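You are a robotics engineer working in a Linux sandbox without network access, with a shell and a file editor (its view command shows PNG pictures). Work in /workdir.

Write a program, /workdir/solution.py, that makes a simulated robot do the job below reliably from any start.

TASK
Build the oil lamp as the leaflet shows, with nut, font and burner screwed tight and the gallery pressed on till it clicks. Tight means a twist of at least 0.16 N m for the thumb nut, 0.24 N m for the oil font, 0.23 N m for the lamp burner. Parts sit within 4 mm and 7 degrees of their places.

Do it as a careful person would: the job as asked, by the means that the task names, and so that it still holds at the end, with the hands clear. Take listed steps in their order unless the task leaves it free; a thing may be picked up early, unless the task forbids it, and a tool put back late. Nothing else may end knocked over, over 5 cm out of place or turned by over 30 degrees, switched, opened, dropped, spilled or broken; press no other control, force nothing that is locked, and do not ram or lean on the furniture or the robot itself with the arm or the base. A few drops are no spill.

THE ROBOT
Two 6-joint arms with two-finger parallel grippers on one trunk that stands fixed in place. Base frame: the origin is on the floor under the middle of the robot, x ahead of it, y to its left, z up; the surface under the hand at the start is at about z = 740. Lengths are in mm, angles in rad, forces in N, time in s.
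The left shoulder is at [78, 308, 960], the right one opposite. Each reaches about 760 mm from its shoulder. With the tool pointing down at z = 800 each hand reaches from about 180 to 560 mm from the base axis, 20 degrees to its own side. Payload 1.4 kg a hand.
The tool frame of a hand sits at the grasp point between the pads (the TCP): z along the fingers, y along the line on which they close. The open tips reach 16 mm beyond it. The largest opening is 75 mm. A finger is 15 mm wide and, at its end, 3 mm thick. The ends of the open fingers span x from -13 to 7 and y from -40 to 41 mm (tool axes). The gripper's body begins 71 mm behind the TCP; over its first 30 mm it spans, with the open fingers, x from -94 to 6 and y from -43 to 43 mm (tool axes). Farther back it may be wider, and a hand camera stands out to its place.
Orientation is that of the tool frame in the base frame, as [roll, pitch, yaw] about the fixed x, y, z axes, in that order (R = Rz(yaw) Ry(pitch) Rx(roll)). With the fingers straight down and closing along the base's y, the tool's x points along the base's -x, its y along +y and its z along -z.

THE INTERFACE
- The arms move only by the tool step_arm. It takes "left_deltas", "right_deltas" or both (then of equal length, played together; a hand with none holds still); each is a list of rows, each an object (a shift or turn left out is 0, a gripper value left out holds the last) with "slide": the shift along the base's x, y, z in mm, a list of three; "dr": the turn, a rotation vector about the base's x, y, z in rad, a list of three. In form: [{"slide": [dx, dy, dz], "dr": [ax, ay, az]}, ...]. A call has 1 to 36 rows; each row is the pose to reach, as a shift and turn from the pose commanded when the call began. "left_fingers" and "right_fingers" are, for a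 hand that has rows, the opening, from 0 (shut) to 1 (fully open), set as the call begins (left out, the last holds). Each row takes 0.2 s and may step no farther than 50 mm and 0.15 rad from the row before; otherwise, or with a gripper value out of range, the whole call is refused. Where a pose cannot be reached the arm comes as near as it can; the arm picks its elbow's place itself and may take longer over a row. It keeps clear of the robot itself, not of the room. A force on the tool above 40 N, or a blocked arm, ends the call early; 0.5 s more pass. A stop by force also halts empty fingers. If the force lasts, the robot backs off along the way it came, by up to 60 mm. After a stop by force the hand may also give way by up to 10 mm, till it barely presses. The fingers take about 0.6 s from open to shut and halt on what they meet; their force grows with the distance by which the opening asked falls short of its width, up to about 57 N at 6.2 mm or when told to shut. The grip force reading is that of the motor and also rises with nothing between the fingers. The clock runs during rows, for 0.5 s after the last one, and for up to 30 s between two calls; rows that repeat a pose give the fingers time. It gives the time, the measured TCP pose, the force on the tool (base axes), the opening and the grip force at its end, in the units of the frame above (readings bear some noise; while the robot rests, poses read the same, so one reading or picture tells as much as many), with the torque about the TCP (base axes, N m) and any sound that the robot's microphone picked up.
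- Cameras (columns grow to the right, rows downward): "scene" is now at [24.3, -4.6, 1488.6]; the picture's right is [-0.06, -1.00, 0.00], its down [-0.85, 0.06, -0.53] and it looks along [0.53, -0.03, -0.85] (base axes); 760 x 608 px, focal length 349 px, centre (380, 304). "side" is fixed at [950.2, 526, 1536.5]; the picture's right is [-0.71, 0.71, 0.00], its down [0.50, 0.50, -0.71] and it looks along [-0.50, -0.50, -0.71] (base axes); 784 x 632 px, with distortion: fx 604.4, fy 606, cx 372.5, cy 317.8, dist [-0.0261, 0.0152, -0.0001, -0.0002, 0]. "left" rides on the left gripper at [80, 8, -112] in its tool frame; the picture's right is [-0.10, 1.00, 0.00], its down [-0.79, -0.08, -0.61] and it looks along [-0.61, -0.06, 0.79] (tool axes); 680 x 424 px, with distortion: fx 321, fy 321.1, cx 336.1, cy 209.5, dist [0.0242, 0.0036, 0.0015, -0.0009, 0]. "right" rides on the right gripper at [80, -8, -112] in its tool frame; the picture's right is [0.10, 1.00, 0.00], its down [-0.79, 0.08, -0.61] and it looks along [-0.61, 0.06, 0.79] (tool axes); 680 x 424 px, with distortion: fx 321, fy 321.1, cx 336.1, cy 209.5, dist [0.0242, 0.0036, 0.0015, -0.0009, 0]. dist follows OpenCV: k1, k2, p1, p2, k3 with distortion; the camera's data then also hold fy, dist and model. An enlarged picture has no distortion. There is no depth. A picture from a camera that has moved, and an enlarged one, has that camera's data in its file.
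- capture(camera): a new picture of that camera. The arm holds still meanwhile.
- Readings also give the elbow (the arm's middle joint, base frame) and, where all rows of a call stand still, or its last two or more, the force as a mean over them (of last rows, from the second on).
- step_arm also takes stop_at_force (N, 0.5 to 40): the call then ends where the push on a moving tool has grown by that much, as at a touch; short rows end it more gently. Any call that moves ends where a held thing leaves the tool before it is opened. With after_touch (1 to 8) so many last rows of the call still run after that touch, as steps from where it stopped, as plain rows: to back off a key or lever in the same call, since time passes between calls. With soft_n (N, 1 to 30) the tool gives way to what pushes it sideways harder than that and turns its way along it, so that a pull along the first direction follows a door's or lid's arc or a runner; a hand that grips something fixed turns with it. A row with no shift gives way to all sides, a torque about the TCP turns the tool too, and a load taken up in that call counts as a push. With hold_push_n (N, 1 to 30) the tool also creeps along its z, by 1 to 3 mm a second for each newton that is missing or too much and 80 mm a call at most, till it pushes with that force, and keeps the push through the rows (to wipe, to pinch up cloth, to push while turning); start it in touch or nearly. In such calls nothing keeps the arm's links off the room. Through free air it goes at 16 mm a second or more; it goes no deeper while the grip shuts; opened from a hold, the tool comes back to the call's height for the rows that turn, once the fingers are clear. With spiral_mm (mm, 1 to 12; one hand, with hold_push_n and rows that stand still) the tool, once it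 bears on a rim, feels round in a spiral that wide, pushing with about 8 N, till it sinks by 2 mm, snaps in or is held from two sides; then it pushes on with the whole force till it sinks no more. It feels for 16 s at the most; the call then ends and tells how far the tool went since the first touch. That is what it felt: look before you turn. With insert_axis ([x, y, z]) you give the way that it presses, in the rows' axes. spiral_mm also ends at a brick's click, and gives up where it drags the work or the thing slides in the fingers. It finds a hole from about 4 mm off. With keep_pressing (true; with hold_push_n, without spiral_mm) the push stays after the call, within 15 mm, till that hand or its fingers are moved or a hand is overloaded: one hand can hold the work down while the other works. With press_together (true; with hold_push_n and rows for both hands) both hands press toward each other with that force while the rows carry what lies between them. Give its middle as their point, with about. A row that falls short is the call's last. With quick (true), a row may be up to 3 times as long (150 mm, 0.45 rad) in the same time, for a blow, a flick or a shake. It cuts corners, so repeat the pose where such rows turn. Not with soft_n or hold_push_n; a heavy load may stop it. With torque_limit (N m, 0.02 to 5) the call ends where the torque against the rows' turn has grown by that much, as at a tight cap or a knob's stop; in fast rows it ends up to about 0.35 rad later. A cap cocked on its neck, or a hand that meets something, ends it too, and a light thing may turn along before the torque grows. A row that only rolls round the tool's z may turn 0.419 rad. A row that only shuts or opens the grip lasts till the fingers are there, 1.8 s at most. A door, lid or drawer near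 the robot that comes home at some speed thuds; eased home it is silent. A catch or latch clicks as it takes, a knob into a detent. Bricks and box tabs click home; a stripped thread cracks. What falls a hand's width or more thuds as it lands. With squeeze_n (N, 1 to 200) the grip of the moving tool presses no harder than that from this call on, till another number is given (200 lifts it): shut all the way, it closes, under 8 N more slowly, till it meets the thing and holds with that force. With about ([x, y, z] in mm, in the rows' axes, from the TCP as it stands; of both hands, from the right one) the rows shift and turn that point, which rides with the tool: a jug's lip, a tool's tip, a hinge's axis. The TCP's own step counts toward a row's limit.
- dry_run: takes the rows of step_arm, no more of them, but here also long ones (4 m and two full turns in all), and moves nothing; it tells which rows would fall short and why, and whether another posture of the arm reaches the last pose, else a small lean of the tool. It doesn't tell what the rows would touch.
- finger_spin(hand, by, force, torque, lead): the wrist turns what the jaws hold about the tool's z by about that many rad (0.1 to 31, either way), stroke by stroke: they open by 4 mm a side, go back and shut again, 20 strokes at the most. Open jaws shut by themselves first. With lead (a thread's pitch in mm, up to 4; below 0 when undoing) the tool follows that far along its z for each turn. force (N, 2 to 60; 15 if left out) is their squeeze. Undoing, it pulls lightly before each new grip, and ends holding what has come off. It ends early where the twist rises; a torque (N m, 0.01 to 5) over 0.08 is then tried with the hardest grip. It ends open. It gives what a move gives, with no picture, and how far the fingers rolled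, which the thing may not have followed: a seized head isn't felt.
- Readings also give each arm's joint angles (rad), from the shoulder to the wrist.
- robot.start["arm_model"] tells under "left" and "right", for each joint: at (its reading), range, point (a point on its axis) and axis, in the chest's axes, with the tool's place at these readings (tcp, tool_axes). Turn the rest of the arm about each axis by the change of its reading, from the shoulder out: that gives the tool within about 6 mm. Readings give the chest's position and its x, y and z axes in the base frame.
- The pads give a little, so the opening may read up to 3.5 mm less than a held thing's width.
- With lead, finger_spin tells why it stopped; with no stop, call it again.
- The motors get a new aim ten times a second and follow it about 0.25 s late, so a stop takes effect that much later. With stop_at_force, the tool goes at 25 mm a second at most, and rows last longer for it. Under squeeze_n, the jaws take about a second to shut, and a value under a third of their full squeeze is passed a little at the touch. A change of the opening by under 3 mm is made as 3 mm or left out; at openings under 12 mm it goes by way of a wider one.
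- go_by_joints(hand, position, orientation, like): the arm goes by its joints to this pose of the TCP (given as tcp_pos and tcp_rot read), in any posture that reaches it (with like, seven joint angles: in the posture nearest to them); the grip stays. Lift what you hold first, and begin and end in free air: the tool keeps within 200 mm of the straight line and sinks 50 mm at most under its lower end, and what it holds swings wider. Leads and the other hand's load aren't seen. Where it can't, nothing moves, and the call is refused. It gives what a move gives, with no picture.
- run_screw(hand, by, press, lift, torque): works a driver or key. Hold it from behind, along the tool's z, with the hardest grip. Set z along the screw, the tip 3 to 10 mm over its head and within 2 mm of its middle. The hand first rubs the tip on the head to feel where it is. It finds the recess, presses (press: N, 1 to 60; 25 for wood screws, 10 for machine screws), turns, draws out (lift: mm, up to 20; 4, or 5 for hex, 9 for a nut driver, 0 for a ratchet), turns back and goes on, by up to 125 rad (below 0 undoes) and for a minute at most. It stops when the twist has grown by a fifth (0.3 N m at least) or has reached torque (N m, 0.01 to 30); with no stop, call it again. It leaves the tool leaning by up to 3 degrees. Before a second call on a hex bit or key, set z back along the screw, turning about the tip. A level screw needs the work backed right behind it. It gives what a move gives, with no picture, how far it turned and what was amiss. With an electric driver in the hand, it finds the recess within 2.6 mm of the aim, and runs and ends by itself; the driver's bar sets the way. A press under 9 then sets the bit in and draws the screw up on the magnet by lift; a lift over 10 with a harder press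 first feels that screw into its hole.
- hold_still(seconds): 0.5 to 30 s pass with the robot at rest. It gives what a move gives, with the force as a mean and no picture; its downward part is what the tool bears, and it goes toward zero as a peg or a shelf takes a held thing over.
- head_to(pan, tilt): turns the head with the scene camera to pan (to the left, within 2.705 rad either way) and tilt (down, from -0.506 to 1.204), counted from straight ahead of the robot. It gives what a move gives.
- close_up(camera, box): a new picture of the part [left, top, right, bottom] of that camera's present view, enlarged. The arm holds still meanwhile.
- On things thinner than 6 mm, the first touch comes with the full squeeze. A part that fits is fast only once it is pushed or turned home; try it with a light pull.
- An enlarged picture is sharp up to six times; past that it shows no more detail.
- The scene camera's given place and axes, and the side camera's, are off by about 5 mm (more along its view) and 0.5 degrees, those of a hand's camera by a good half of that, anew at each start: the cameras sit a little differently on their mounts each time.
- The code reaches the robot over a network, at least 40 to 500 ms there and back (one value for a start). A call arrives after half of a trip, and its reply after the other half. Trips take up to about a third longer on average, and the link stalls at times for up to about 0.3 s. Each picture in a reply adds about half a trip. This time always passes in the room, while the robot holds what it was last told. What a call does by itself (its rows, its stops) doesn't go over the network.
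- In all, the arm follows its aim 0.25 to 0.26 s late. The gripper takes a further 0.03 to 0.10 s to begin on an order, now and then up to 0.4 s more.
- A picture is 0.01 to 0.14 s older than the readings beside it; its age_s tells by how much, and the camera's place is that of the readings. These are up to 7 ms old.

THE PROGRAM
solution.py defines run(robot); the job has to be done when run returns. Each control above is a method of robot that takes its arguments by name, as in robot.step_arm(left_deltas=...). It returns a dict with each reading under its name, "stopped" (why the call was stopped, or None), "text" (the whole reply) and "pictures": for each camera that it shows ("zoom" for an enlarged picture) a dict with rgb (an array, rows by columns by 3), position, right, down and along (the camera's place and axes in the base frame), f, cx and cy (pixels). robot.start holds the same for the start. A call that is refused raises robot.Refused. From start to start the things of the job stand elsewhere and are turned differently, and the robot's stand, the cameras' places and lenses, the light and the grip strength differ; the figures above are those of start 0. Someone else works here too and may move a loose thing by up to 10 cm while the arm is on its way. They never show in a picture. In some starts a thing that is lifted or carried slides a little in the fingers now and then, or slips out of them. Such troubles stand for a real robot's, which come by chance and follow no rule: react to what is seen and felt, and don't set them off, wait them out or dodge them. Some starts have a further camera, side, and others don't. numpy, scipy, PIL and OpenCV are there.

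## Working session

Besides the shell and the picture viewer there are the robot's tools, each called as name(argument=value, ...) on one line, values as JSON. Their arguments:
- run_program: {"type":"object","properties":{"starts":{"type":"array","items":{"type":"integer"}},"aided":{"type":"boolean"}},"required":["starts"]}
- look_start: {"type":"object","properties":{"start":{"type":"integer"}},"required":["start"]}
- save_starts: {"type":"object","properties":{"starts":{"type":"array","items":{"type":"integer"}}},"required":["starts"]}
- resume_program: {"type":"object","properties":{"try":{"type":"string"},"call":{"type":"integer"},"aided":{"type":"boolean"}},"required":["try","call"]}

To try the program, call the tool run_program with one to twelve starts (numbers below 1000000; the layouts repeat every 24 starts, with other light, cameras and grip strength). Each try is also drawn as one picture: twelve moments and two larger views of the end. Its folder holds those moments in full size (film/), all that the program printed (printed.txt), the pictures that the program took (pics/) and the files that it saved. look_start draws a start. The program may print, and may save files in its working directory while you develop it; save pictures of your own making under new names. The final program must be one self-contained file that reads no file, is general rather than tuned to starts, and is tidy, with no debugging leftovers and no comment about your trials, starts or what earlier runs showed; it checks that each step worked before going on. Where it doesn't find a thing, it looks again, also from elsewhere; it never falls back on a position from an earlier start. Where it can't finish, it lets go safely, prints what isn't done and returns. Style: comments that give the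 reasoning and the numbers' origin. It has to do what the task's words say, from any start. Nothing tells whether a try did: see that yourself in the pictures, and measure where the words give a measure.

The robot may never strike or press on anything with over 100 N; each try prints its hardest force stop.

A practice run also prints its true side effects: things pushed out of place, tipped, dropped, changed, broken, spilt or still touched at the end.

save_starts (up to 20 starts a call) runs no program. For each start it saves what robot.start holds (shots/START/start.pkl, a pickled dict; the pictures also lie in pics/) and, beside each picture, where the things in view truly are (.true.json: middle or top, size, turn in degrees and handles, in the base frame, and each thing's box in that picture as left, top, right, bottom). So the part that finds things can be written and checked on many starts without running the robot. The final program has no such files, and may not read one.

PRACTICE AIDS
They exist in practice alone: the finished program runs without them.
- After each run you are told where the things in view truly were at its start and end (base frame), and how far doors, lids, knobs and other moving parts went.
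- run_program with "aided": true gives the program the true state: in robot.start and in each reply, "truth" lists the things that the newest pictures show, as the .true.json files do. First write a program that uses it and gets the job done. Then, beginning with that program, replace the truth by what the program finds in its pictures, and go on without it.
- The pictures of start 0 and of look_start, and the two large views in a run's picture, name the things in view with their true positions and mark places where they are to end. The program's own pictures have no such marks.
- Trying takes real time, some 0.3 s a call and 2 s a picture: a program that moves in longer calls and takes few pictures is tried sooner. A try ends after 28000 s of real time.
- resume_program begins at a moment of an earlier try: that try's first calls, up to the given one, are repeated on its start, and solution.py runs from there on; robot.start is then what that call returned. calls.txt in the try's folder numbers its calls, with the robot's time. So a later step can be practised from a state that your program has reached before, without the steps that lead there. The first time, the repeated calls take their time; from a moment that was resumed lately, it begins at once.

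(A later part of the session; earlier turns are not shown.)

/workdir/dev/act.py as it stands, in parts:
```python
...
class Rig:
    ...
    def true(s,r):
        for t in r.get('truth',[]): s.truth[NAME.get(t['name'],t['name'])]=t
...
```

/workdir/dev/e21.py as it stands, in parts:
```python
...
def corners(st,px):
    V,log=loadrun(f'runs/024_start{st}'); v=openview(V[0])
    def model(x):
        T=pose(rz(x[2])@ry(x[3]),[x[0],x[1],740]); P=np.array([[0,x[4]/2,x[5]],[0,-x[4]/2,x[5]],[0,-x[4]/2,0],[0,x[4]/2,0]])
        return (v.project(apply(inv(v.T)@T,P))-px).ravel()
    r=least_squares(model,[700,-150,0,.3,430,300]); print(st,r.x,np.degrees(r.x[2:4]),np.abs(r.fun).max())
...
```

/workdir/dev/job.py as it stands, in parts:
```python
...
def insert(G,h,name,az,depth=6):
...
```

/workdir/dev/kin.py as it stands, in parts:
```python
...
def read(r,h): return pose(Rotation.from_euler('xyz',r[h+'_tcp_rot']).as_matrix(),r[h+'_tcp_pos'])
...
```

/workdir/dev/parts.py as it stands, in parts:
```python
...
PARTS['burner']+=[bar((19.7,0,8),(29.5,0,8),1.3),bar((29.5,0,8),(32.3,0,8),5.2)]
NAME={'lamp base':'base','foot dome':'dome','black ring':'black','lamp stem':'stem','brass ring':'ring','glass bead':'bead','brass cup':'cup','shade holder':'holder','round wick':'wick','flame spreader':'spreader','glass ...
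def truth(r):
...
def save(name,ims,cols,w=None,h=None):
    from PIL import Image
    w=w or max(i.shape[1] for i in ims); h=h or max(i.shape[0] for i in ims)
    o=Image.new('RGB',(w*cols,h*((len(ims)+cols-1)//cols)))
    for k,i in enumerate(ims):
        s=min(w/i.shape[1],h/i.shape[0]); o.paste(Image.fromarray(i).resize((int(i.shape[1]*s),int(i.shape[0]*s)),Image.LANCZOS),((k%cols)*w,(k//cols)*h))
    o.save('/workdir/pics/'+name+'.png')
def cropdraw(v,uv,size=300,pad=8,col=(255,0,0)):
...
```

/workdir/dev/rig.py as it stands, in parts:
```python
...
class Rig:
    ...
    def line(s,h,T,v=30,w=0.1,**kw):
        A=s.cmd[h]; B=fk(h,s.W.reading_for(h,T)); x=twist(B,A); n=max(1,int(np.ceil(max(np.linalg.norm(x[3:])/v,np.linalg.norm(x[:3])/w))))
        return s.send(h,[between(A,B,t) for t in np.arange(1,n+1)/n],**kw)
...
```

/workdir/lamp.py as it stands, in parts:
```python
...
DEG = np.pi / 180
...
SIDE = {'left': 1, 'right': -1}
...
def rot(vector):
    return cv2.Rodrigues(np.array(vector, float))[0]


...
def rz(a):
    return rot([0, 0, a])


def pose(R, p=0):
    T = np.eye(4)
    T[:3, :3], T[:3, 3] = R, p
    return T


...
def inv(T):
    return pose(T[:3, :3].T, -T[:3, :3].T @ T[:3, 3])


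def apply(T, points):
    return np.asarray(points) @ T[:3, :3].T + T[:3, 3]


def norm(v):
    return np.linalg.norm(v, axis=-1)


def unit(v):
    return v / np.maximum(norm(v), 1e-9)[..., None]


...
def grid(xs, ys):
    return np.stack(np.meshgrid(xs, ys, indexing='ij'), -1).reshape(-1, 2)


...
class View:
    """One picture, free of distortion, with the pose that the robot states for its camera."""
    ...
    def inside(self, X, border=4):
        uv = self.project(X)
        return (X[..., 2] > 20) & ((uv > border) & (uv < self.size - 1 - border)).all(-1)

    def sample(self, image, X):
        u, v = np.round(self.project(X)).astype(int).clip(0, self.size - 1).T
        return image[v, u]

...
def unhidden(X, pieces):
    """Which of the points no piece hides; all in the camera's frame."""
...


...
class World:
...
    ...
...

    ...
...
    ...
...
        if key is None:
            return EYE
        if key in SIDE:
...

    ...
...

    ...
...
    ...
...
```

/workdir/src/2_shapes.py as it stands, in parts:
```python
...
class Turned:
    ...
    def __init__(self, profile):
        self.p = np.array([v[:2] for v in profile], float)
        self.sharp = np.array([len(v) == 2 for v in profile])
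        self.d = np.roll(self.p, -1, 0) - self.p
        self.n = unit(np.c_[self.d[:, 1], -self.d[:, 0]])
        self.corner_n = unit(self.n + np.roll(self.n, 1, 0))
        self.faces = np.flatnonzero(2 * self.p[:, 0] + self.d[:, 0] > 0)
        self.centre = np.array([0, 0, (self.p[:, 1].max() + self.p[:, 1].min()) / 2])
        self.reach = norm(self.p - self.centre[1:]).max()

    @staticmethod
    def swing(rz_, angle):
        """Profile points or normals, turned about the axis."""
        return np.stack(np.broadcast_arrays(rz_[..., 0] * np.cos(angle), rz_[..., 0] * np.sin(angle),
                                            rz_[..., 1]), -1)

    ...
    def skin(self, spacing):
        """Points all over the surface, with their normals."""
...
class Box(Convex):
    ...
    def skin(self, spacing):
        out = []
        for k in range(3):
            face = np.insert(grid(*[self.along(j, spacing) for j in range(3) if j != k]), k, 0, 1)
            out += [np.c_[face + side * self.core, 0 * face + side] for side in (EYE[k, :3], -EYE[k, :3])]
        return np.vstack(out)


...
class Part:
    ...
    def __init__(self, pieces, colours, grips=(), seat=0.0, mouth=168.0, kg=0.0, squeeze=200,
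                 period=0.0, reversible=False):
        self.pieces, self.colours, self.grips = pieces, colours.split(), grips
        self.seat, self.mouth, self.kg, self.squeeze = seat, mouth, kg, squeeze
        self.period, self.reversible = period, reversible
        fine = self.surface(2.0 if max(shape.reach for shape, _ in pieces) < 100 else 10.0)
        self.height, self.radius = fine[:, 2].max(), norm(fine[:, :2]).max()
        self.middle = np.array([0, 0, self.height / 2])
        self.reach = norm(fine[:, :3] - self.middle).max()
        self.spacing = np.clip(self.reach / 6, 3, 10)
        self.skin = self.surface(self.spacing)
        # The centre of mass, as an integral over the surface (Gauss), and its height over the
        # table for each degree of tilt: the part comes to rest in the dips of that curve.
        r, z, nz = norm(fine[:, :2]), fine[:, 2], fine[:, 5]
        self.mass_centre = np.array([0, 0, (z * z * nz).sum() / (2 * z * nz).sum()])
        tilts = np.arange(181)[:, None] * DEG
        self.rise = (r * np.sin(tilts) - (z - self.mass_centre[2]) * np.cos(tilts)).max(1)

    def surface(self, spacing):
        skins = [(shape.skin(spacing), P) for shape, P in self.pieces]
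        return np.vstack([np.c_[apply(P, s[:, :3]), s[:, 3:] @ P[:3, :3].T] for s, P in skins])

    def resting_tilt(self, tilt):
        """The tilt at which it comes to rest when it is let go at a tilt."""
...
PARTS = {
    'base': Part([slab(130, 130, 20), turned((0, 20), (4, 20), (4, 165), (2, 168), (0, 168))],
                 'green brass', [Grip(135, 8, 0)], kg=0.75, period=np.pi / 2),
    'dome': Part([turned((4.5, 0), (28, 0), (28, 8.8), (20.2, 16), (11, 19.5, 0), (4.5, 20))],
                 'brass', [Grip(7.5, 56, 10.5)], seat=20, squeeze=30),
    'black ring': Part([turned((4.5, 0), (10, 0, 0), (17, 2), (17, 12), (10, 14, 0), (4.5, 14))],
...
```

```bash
        near = seen & (norm(np.cross(unit(X), centre)) < shape.reach)
        if near.any():
            back = inv(T)
            seen[near] = ~shape.hides(apply(back, X[near]), back[:3, 3])
    return seen


def placed(pieces, T):
    return [(shape, T @ P) for shape, P in pieces]


class Outline:
    """The lines of some pieces that a view should show: points X in the camera's frame, and the
    lines' normals in the picture. The thing is at T, and others may hide it."""

    def __init__(self, view, pieces, T, others=(), most=150):
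        self.view, self.T = view, T
        pieces = placed(pieces, T)
        spacing = 4 * max(norm(T[:3, 3]), 60) / view.f[0]      # 4 pixels
        found = []
        for shape, P in pieces:
            X, tangent, normal = shape.edges(inv(P)[:3, 3], spacing)
            found.append((apply(P, X), tangent @ P[:3, :3].T, normal @ P[:3, :3].T))
        X, tangent, normal = [np.vstack(column) for column in zip(*found)]
        keep = np.flatnonzero(view.inside(X))
        keep = keep[::len(keep) // (2 * most) + 1]
        keep = keep[unhidden(X[keep] + 0.15 * normal[keep], pieces + list(others))]
        self.X = X[keep]
        self.uv = view.project(self.X)
        run = unit(view.project(self.X + 0.05 * tangent[keep]) - self.uv)
        self.normal = np.c_[run[:, 1], -run[:, 0]]

    def __len__(self):
        return len(self.X)

    def scan(self, shifts, maps=None):
        """How well the outline lies on edges after each of many shifts in space."""
        maps = self.view.edge_maps if maps is None else maps
        width, height = self.view.size
        X, shifts = self.X.astype(np.float32), shifts.astype(np.float32)
        scale = 1 / np.maximum(X[:, 2] + shifts[:, 2:], 1)
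        u, v = [((X[:, k] + shifts[:, k, None]) * scale * float(self.view.f[k]) + float(self.view.c[k] + 0.5))
                .clip(0, self.view.size[k] - 1).astype(np.int32) for k in (0, 1)]
        facing = np.round(np.arctan2(self.normal[:, 1], self.normal[:, 0]) * 12 / np.pi).astype(int) % 12
        return maps.take((facing * height + v) * width + u).mean(1)

    def slopes(self, X, normal):
        """Pixels along the normals per nudge of the thing."""
        a = normal * self.view.f / X[:, 2:]
        g = np.c_[a, -(a * X[:, :2]).sum(1) / X[:, 2]]
        return np.c_[np.cross(X - self.T[:3, 3], g), g]

    def match(self, tolerance):
        """Pairs each point with the edge across it, within about so many pixels. Gives the share
        of points that have one, and the normal equations of the nudge that lays them on it."""
        tolerance = max(tolerance, 0.12 * self.view.f[0] / norm(self.T[:3, 3]))     # the profiles' error
        reach = np.ceil(2.2 * tolerance) + 1
        offsets = np.arange(-reach, reach + 1)
        at = (self.uv[:, None] + offsets[:, None] * self.normal[:, None]).astype(np.float32)
        gx, gy = [cv2.remap(g, at[..., 0], at[..., 1], cv2.INTER_LINEAR) for g in self.view.gradient]
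        nx, ny = self.normal[:, 0, None, None], self.normal[:, 1, None, None]
        across, askew = norm(gx * nx + gy * ny), norm(gy * nx - gx * ny)[:, 1:-1]
        left, mid, right = across[:, :-2], across[:, 1:-1], across[:, 2:]
        peak = (mid > left) & (mid >= right) & (mid > 2.2) & (askew < 0.45 * mid + 0.7)
        vertex = offsets[1:-1] + 0.5 * (left - right) / np.minimum(left - 2 * mid + right, -1e-6)
        miss = np.where(peak, vertex, 0)
        weight = peak * mid / (mid + 4) * np.exp(-0.5 * (miss / tolerance) ** 2)
        best = np.arange(len(self)), weight.argmax(1)
        miss, weight = miss[best], weight[best]
        # Neighbours err alike, so an outline counts as 60 points at the most.
        A = self.slopes(self.X, self.normal)
        weighted = A.T * weight / (max(0.6, tolerance / 2) ** 2 * max(1, len(self) / 60))
        return (weight > 0.25).mean(), weighted @ A, weighted @ miss


TOLERANCES = (5, 3.5, 2.5, 1.8, 1.3, 1.0)       # pixels, from a rough start to a close fit
FEWEST_POINTS = 14


E
cat > 4_world.py <<'E'
# ---------------------------------------------------------------------------- what is where

# The errors of an arm, as they showed against things at known places: for each joint an offset,
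# a sag per N m, a backlash and a drift with the posture; then the pose of its foot and of its
# camera. Here are their usual values and their spread from start to start.
OFFSET, SAG, PLAY, DRIFT, FOOT, LENS = [slice(6 * k, 6 * k + 6) for k in range(6)]
DRIFT_SPREAD = np.array([0.05, 0.03, 0.04, 0.06, 0.07, 0.06]) * DEG
ARM_USUAL = np.r_[np.zeros(6), np.array([0, 0.05, 0.05, 0.3, 0.9, 0, 0.11, 0, 0, 0, 0.05, 0.04]) * DEG,
                  np.zeros(7), -0.8 * DEG, np.zeros(10)]
ARM_SPREAD = np.r_[np.array([1.5, 1, 1, 2.5, 2.5, 2.5, 0, 0.03, 0.06, 0.2, 0.5, 0,
                             0.04, 0.02, 0.02, 0.02, 0.04, 0.03]) * DEG, DRIFT_SPREAD,
                   0.5 * DEG, 0.6 * DEG, 0, 10, 10, 4, [0.3 * DEG] * 3, [3] * 3]


class World:
    """An extended Kalman filter over the errors of the arms and cameras and the poses of the
    things. A thing's pose is kept in the frame of what bears it: the table (None), a hand or
    the base. So a held part and the lamp are known to each other far better than to the room."""

    def __init__(self, mounts):
        self.mount = mounts
        self.slot, count = {}, 0
        for key in [*SIDE, 'scene', *PARTS]:
            self.slot[key] = slice(count, count + (36 if key in SIDE else 6))
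            count = self.slot[key].stop
        self.P = np.zeros((count, count))
        self.error = {hand: ARM_USUAL.copy() for hand in SIDE} | {'scene': np.zeros(6)}
        self.local, self.parent = {}, {}
        self.q, self.width = {}, {}
        self.play = {hand: np.zeros(6) for hand in SIDE}
        for hand in SIDE:
            self.widen(hand, ARM_SPREAD)
        self.widen('scene', [0.6 * DEG] * 3 + [7] * 3)

    def widen(self, key, spread):
        self.P[self.slot[key], self.slot[key]] += np.diag(np.square(spread))

    def loosen(self, name, tilt=0.0, turn=0.0, side=0.0, axial=0.0):
        """Allows for a thing having moved, in its own axes."""
        self.widen(name, [tilt, tilt, turn * bool(PARTS[name].period), side, side, axial])

    def forget(self, name):
        self.P[self.slot[name]] = self.P[:, self.slot[name]] = 0
        self.local.pop(name, None)
        self.parent.pop(name, None)

    def put(self, name, T, parent=None, **spread):
        local = inv(self.pose(parent)) @ T
        self.forget(name)
        self.local[name], self.parent[name] = local, parent
        self.loosen(name, **spread)

    def borne_by(self, parent):
        return [name for name in self.local if self.parent[name] == parent]

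    def move_arm(self, hand, q):
        """Takes a new reading: the backlash changes sides, and the drift is drawn anew in part."""
        step = q - self.q.get(hand, q)
        self.q[hand] = q
        self.play[hand] = np.clip(self.play[hand] - step / 0.002, -1, 1)
        kept = np.exp(-np.abs(step) / 0.05 - norm(step) / 0.5)
        self.error[hand][DRIFT] *= kept
        k = self.slot[hand].start + np.arange(36)[DRIFT]
        self.P[k] *= kept[:, None]
        self.P[:, k] *= kept
        self.P[k, k] += (1 - kept ** 2) * DRIFT_SPREAD ** 2

    def load_torques(self, hand, q):
        return sum((joint_torques(hand, q, [0, 0, -9.81 * PARTS[name].kg],
                                  apply(self.local[name], PARTS[name].mass_centre))
                    for name in self.borne_by(hand)), np.zeros(6))

    def foot(self, hand):
        p = shoulder(hand) - [0, 0, 40]
        return shift(p) @ step_of(self.error[hand][FOOT]) @ shift(-p)

    def joint_error(self, hand, q):
        """True less read joint angles, and the torques that bend the arm."""
        e = self.error[hand]
        torques = weight_torques(*linkage(hand, q + e[OFFSET])) + self.load_torques(hand, q)
        return e[OFFSET] + e[SAG] * torques + e[PLAY] * self.play[hand] + e[DRIFT], torques

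    def reading_for(self, hand, T):
        """The joint readings at which the tool truly is at T."""
        q = inverse(hand, inv(self.foot(hand)) @ T)
        if q is None:
            raise Trouble('a pose is out of reach')
        return q - self.joint_error(hand, q - self.error[hand][OFFSET])[0]

    def pose(self, key):
        if key is None:
            return EYE
        if key in SIDE:
            return self.foot(key) @ forward(key, self.q[key] + self.joint_error(key, self.q[key])[0])
        return self.pose(self.parent[key]) @ self.local[key]

    def frame(self, key):
        """A pose, with its twist per unit of each entry of the state."""
        J = np.zeros((6, len(self.P)))
        if key is None:
            return EYE, J
        if key in SIDE:
            error, torques = self.joint_error(key, self.q[key])
            T, points, axes = linkage(key, self.q[key] + error)
            foot = self.foot(key)
            points, axes = apply(foot, points), axes @ foot[:3, :3].T
            S = np.c_[axes, np.cross(points, axes)].T
            J[:, self.slot[key]][:, :30] = np.c_[S, S * torques, S * self.play[key], S,
                                                 twists(points[0] - [0, 0, 40])]
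            return foot @ T, J
        T, J = self.frame(self.parent[key])
        T = T @ self.local[key]
        J[:, self.slot[key]] = twists(T[:3, 3], T[:3, :3])
        return T, J

    def camera(self, camera, stated=None):
        """The same for a camera; the head's stays put, and needs its stated pose."""
        if camera == 'scene':
            T, J = nudge(stated, self.error['scene']), self.frame(None)[1]
            J[:, self.slot['scene']] = twists(T[:3, 3])
            return T, J
        T, J = self.frame(camera)
        T = T @ self.mount[camera] @ step_of(self.error[camera][LENS])
        J[:, self.slot[camera]][:, LENS] = twists(T[:3, 3], T[:3, :3])
        return T, J

    def eye(self, view):
        return self.camera(view.camera, view.stated)[0]

    def screens(self, view):
        """By name, the pieces that can hide something, in the camera's frame."""
        back = inv(self.eye(view))
        out = {hand: placed(hand_pieces(self.width[hand]), back @ self.pose(hand)) for hand in SIDE}
        return out | {name: placed(PARTS[name].pieces, back @ self.pose(name))
                      for name in self.local if name != 'chimney'}

    def outlines(self, view, names, most):
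        """For the things in sight: the outline, and its nudge per unit of the state."""
        C, Jc = self.camera(view.camera, view.stated)
        screens, out = self.screens(view), {}
        owners = np.array([key for key, pieces in screens.items() for _ in pieces])
        pieces = [piece for pieces in screens.values() for piece in pieces]
        centres = np.array([apply(T, shape.centre) for shape, T in pieces])
        spans = np.array([shape.reach for shape, _ in pieces]) / norm(centres)
        spans = np.where(spans < 1, np.arcsin(spans.clip(0, 1)), np.pi)
        for name in names:
            part = PARTS[name]
            T, J = self.frame(name)
            seen = inv(C) @ T
            middle = apply(seen, part.middle)
            if not view.inside(middle, -1.5 * part.reach * view.f[0] / max(middle[2], 20)):
                continue
            apart = np.arccos((unit(centres) @ unit(middle)).clip(-1, 1))
            near = (apart < spans + np.arcsin(min(1, part.reach / norm(middle)))) & (owners != name)
            outline = Outline(view, part.pieces, seen, [pieces[k] for k in np.flatnonzero(near)], most)
            if len(outline) >= FEWEST_POINTS:
                out[name] = outline, np.linalg.solve(twists(T[:3, 3], C[:3, :3]), J - Jc)
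        return out

    def pair_up(self, view, names):
        """Finds each outline roughly, in as wide a window as its uncertainty asks for. Of the
        likely places it takes those that agree best with one error of the camera."""
        found, sure = [], []
        for name, (outline, J) in self.outlines(view, names, 50).items():
            middle = outline.X.mean(0)
            H = outline.slopes(np.array([middle, middle]), np.eye(2)) @ J
            spread = np.sqrt(np.diag(H @ self.P @ H.T).max())
            if spread < 2:
                sure.append(name)
            span = np.arange(0, min(3.2 * spread + 5, 160), 2.0)
            moves = grid(*[np.r_[-span[:0:-1], span]] * 2)
            score = outline.scan(np.c_[moves * middle[2] / view.f, 0 * moves[:, 0]])
            score = (score - min(np.median(score), 0.15)) * min(1, len(outline) / 50) ** 0.5
            square = score.reshape(2 * len(span) - 1, -1).astype(np.float32)
            peaks = np.flatnonzero((square == cv2.dilate(square, np.ones((3, 3)))).ravel()
                                   & (score > max(0.1, score.max() / 2)))
            peaks = peaks[np.argsort(-score[peaks])[:25]]
            if len(peaks):
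                found.append((name, H, moves[peaks], score[peaks], 1.5 + 0.02 * np.ptp(outline.uv, axis=0).max()))
        if not found:
            return sure, []
        found.sort(key=lambda entry: -entry[3][0])
        H = np.vstack([entry[1] for entry in found])
        prior = H @ self.P @ H.T + np.diag(np.repeat([entry[4] for entry in found], 2) ** 2)
        seeds = sorted((-score, i, j) for i, entry in enumerate(found) for j, score in enumerate(entry[3][:3]))
        best = 0, []
        for _, first, choice in seeds[:20]:
            mean, C, total, pairs = np.zeros(len(H)), prior, 0, []
            for i in sorted(range(len(found)), key=lambda i: i != first):
                name, slopes, moves, scores, _ = found[i]
                k = slice(2 * i, 2 * i + 2)
                weight, miss = np.linalg.inv(C[k, k]), moves - mean[k]
                chi = (miss @ weight * miss).sum(1)
                gain = np.where(chi < 16, scores - 0.012 * chi, -1)
                j = choice if i == first else gain.argmax()
                if gain[j] >= 0.1:
                    total += gain[j] ** 2
                    pairs.append((name, slopes / 2, moves[j] / 2))      # good to 2 pixels
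                    K = C[:, k] @ weight
                    mean, C = mean + K @ miss[j], C - K @ C[k]
            if total > best[0]:
                best = total, pairs
        return list(dict.fromkeys([pair[0] for pair in best[1]] + sure)), [pair[1:] for pair in best[1]]

    def observe(self, view, names=None, rough=True):
        """Fits the state to a picture. Gives, for each thing that it saw, the share of its
        outline that lies on edges. Without rough, the outlines must begin nearly in place."""
        names = list(self.local) if names is None else [name for name in names if name in self.local]
        errors, poses = {key: e.copy() for key, e in self.error.items()}, dict(self.local)

        def move_to(x):
            self.error = {key: e + x[self.slot[key]] for key, e in errors.items()}
            self.local = {name: T @ step_of(x[self.slot[name]]) for name, T in poses.items()}

        def solve(rows, x):
            H = np.vstack([row[0] for row in rows])
            miss = np.concatenate([row[1] for row in rows]) + H @ x
            S = H @ self.P @ H.T + np.eye(len(miss))
            K = np.linalg.solve(S, H @ self.P).T
            move_to(K @ miss)
            return K @ miss, K @ H, miss @ np.linalg.solve(S, miss) / len(rows)

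        x = np.zeros(len(self.P))
        if rough:
            names, rows = self.pair_up(view, names)
            if rows:
                x = solve(rows, x)[0]
        for tolerance in TOLERANCES:
            rows, support = [], {}
            for name, (outline, J) in self.outlines(view, names, 150).items():
                share, information, pull = outline.match(tolerance)
                if share > 0.35:
                    # However sharp the fit, the shapes and lenses leave this much doubt.
                    doubt = np.r_[[0.002] * 3, 0.08, 0.08, 0.1 + 0.002 * outline.T[2, 3]]
                    C = np.linalg.inv(information + np.diag([0.1] * 3 + [1e-5] * 3))
                    whiten = np.linalg.inv(np.linalg.cholesky(C + np.diag(doubt ** 2)))
                    rows.append((whiten @ J, whiten @ C @ pull))
                    support[name] = share
            if not rows:
                move_to(0 * x)
                return {}
            x, gain, self.surprise = solve(rows, x)
        self.P = self.P - gain @ self.P
        self.P = (self.P + self.P.T) / 2
        return support


E
cd ..; cat > build.sh <<'E'
#!/bin/bash
cd /workdir; cat src/[0-9]*.py > lamp.py
E
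chmod +x build.sh; ./build.sh; export OPENBLAS_NUM_THREADS=1; time python - <<'E'
from lamp import *
for n,p in PARTS.items():
    print(n,round(p.height,1),round(p.radius,1),round(p.reach,1),len(p.skin),'com',round(p.mass_centre[2],1),'rests',sorted({round(p.resting_tilt(t*DEG)/DEG) for t in range(181)}),'basin',max(t for t in range(181) if p.resting_tilt(t*DEG)==0))
E
```

```text
base 168.0 91.2 123.5 510 com 11.9 rests [0, 90, 121] basin 83
dome 19.9 28.0 29.4 299 com 8.0 rests [0, 180] basin 76
black ring 14.0 17.0 17.5 320 com 7.0 rests [0, 90, 180] basin 76
stem 38.0 19.9 23.1 440 com 16.4 rests [0, 47, 109, 180] basin 41
brass ring 12.0 14.0 14.3 239 com 6.0 rests [0, 90, 180] basin 77
bead 24.0 18.7 19.3 440 com 12.0 rests [0, 90, 180] basin 75
cup 14.1 25.0 25.7 300 com 8.3 rests [0, 90, 180] basin 88
nut 12.0 14.0 14.9 264 com 6.0 rests [0, 90, 180] basin 70
font 72.0 35.7 39.5 385 com 29.1 rests [0, 43, 74, 121, 180] basin 29
holder 25.7 62.8 63.9 387 com 13.8 rests [0, 180] basin 99
burner 41.5 32.6 35.6 199 com 9.9 rests [0, 87, 91, 94, 135, 180] basin 86
wick 24.0 9.1 14.3 288 com 12.0 rests [0, 38, 90, 142, 180] basin 33
gallery 22.0 24.2 26.2 468 com 6.8 rests [0, 90, 180] basin 76
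spreader 27.5 9.1 16.0 153 com 17.4 rests [0, 80, 180] basin 4
chimney 112.2 22.5 59.1 240 com 45.6 rests [0, 95, 180] basin 22
shade 76.0 57.2 68.2 480 com 34.8 rests [0, 118, 180] basin 59
crown 19.0 29.8 31.0 314 com 11.9 rests [0, 90, 180] basin 82
block 20.0 34.7 35.8 224 com 10.0 rests [0, 90, 180] basin 75
leaflet 253.3 268.2 294.9 2726 com 126.6 rests [0, 77, 180] basin 60
real	0m0.682s
user	0m0.496s
sys	0m0.102s
```

```bash
cd /workdir; export OPENBLAS_NUM_THREADS=1; python - <<'E'
import re
p='src/2_shapes.py'; s=open(p).read()
s=s.replace("""        self.reach = norm(self.p - self.centre[1:]).max()
""","""        self.reach = norm(self.p - self.centre[1:]).max()
        self.points = self.swing(self.p, np.arange(4)[:, None] * np.pi / 2).reshape(-1, 3)
""")
a=s.index("        fine = self.surface(2.0"); b=s.index("    def surface(self")
s=s[:a]+'''        corners = np.vstack([apply(P, shape.points) for shape, P in pieces])
        self.height, self.radius = corners[:, 2].max(), norm(corners[:, :2]).max()
        self.middle = np.array([0, 0, self.height / 2])
        self.reach = norm(corners - self.middle).max()
        self.spacing = np.clip(self.reach / 6, 3, 10)
        self.skin = self.surface(self.spacing)
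        # The centre of mass, as an integral over the surface (Gauss), and its height over the
        # table for each degree of tilt: the part comes to rest in the dips of that curve.
        z, nz = self.surface(self.spacing / 3)[:, [2, 5]].T
        self.mass_centre = np.array([0, 0, (z * z * nz).sum() / (2 * z * nz).sum()])
        rim = np.vstack([apply(P, shape.points) for shape, P in pieces if P[2, 2] > 0.8]) - self.mass_centre
        tilts = np.arange(181)[:, None] * DEG
        self.rise = (norm(rim[:, :2]) * np.sin(tilts) - rim[:, 2] * np.cos(tilts)).max(1)

'''+s[b:]
s=s.replace("rz_[..., 0]","flat[..., 0]").replace("rz_[..., 1]","flat[..., 1]").replace("def swing(rz_,","def swing(flat,")
open(p,'w').write(s)
E
./build.sh
cat > dev/h.py <<'E'
"""offline helpers for the new code (lamp.py)"""
import os; os.environ['OPENBLAS_NUM_THREADS']='1'
import sys,json,glob,pickle,time; sys.path.insert(0,'/workdir')
from lamp import *
from PIL import Image
np.set_printoptions(precision=2,suppress=True,linewidth=170); cv2.setNumThreads(1)
NAME={'lamp base':'base','foot dome':'dome','black ring':'black ring','lamp stem':'stem','brass ring':'brass ring','glass bead':'bead','brass cup':'cup','shade holder':'holder','round wick':'wick','flame spreader':'spreader','glass chimney':'chimney','lamp shade':'shade','shade crown':'crown','thumb nut':'nut','oil font':'font','lamp burner':'burner'}
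def loadpic(f):
    p=json.load(open(f[:-4]+'.json')); p['rgb']=np.array(Image.open(f).convert('RGB')); return p
def save(name,ims,cols,w=None,h=None):
    w=w or max(i.shape[1] for i in ims); h=h or max(i.shape[0] for i in ims); o=Image.new('RGB',(w*cols,h*((len(ims)+cols-1)//cols)))
    for k,i in enumerate(ims):
        s=min(w/i.shape[1],h/i.shape[0]); o.paste(Image.fromarray(i).resize((int(i.shape[1]*s),int(i.shape[0]*s)),Image.LANCZOS),((k%cols)*w,(k//cols)*h))
    o.save('/workdir/pics/'+name+'.png')
def layout(st):
    t=[]
    for f in glob.glob(f'/workdir/shots/{st%24}/pics/*.true.json'): x=json.load(open(f)); t+=x if isinstance(x,list) else x['things']
    return {NAME[x['name']]:pose(rz(x['yaw']*DEG),[*x['centre'][:2],740]) for x in t}
def overlay(W,v,names=None,label=None):
    im=v.rgb.copy()
    for n,(o,J) in W.outlines(v,list(W.local) if names is None else names,300).items():
        for u in o.uv: cv2.circle(im,tuple(np.round(u*16).astype(int).tolist()),9,(255,0,0),-1,cv2.LINE_AA,4)
    if label: cv2.putText(im,label,(4,16),0,0.6,(255,255,0),2)
    return im
MOUNT={'left':pose(rot([-0.4965,-0.5475,1.602]),[80.05,7.7,-111.1]),'right':pose(rot([-0.5338,-0.4842,1.4154]),[80.1,-7.7,-111.0])}
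def survey(st):
    fs=sorted(glob.glob(f'/workdir/runs/024_start{st}/pics/0[01]*.png')); fs=[f for f in fs if '000_' not in f and ('scene' in f or 'zoom' in f)]
    W=World(MOUNT)
    for h in SIDE: W.move_arm(h,np.array([0.9*SIDE[h],-0.1,1.8,1.3,0,0])); W.width[h]=75
    return W,[View('scene',loadpic(f)) for f in fs]
E
cat > dev/e22.py <<'E'
from h import *
for n,p in PARTS.items(): print(n,'com',round(p.mass_centre[2],1),'rests',sorted({round(p.resting_tilt(t*DEG)/DEG) for t in range(181)}),'basin',max(t for t in range(181) if p.resting_tilt(t*DEG)==0),end='; ')
S={}
for st in range(24,36):
    W,V=survey(st); t0=time.process_time()
    for n,T in layout(st).items(): W.put(n,T,side=0.5,turn=0.01)
    for v in V[1:]:
        sup=W.observe(v)
    for v in V[1:]:
        C=inv(W.eye(v)); L=np.log(cv2.GaussianBlur(v.rgb,(0,0),1).astype(np.float32)+8); F=np.stack([L[...,0]-L[...,1],L[...,2]-L[...,1],L.mean(2)],-1)
        X=apply(C,np.c_[grid(np.arange(340,650,7),np.arange(-400,600,7)),np.full(45*143,740)]); X=X[v.inside(X)]; f=v.sample(F,X); ref=np.median(f,0); S.setdefault('table',[]).append(f-ref)
        if v is V[2]: print(st,'ref',ref)
        for n,s in W.observe(v).items():
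            T=C@W.pose(n); p=PARTS[n]; X=apply(T,p.skin[:,:3]); N=p.skin[:,3:]@T[:3,:3].T; k=v.inside(X)&((unit(X)*N).sum(1)<-0.3); X,N=X[k],N[k]; X=X[unhidden(X+0.2*N,placed(p.pieces,T))]
            S.setdefault(n,[]).append(v.sample(F,X)-ref)
    print(st,W.error['scene'],f'{time.process_time()-t0:.1f}s')
ims=[]
for n,f in S.items():
    f=np.vstack(f); im=np.full((300,600,3),255,np.uint8)
    for k,(i,j) in enumerate(((0,1),(2,1))):
        H=np.histogram2d(-f[:,j],f[:,i],300,[[-1,2.6],[-1.8,1.8]])[0]; im[:,300*k:300*k+300]=(255-np.clip(H*4e4/len(f),0,1)**.5*255)[...,None]
        for t in np.arange(-1.5,2.6,0.5):
            cv2.line(im,(300*k+int((t+1.8)/3.6*300),0),(300*k+int((t+1.8)/3.6*300),300),(255,0,0) if t==0 else (200,200,255)) if t<1.7 else 0; cv2.line(im,(300*k,int((t+1)/3.6*300)),(300*k+300,int((t+1)/3.6*300)),(255,0,0) if t==0 else (200,200,255))
    cv2.putText(im,n,(4,16),0,0.6,(0,100,0),2); ims.append(im)
save('a',ims,3)
E
cd dev; python e22.py
```

```text
base com 12.7 rests [0, 90, 121] basin 82; dome com 8.0 rests [0, 90, 180] basin 73; black ring com 7.0 rests [0, 90, 180] basin 73; stem com 16.3 rests [0, 47, 90, 108, 180] basin 39; brass ring com 6.0 rests [0, 90, 180] basin 74; bead com 12.0 rests [0, 90, 180] basin 72; cup com 8.3 rests [0, 90, 180] basin 86; nut com 6.0 rests [0, 90, 180] basin 66; font com 29.1 rests [0, 44, 74, 121, 180] basin 30; holder com 13.5 rests [0, 180] basin 101; burner com 9.9 rests [0, 90, 119, 180] basin 63; wick com 12.0 rests [0, 90, 180] basin 37; gallery com 6.1 rests [0, 90, 180] basin 75; spreader com 18.6 rests [0, 80, 180] basin 8; chimney com 49.6 rests [0, 95, 180] basin 21; shade com 33.8 rests [0, 118, 180] basin 59; crown com 11.3 rests [0, 90, 180] basin 81; block com 10.0 rests [0, 90, 180] basin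 74; leaflet com 126.6 rests [0, 77, 180] basin 59; 24 ref [-0.24  0.17  4.9 ]
24 [ 0.   -0.01 -0.01  0.62 -2.55 -0.24] 2.3s
25 ref [-0.32  0.24  4.88]
25 [-0.   -0.01  0.   -2.08 -0.84  2.58] 2.0s
26 ref [-0.23  0.2   4.78]
26 [-0.01 -0.01 -0.01 -4.74 -2.19  1.24] 2.0s
27 ref [-0.25  0.18  4.74]
27 [ 0.01  0.   -0.   -2.71 -1.49  3.24] 2.1s
28 ref [-0.23  0.17  4.9 ]
28 [ 0.    0.01 -0.    4.38 -0.33 -3.36] 1.9s
29 ref [-0.17  0.12  4.82]
29 [ 0.01 -0.01  0.01 -4.9  -3.79 -1.54] 1.7s
30 ref [-0.24  0.18  4.88]
30 [ 0.01  0.    0.   -0.75 -3.79 -4.36] 1.9s
31 ref [-0.26  0.19  4.93]
31 [-0.01 -0.01  0.    1.62 -2.93  3.09] 1.9s
32 ref [-0.21  0.16  4.86]
32 [ 0.   -0.01  0.   -2.65 -1.78 -8.01] 1.7s
33 ref [-0.26  0.2   4.7 ]
33 [ 0.   -0.01 -0.   -7.29 -1.76 -1.52] 1.8s
34 ref [-0.23  0.2   4.77]
34 [-0.    0.    0.01 -1.39 -3.12  0.04] 2.0s
35 ref [-0.23  0.16  4.91]
35 [ 0.    0.   -0.01 -0.51 -2.88  0.04] 1.9s
```

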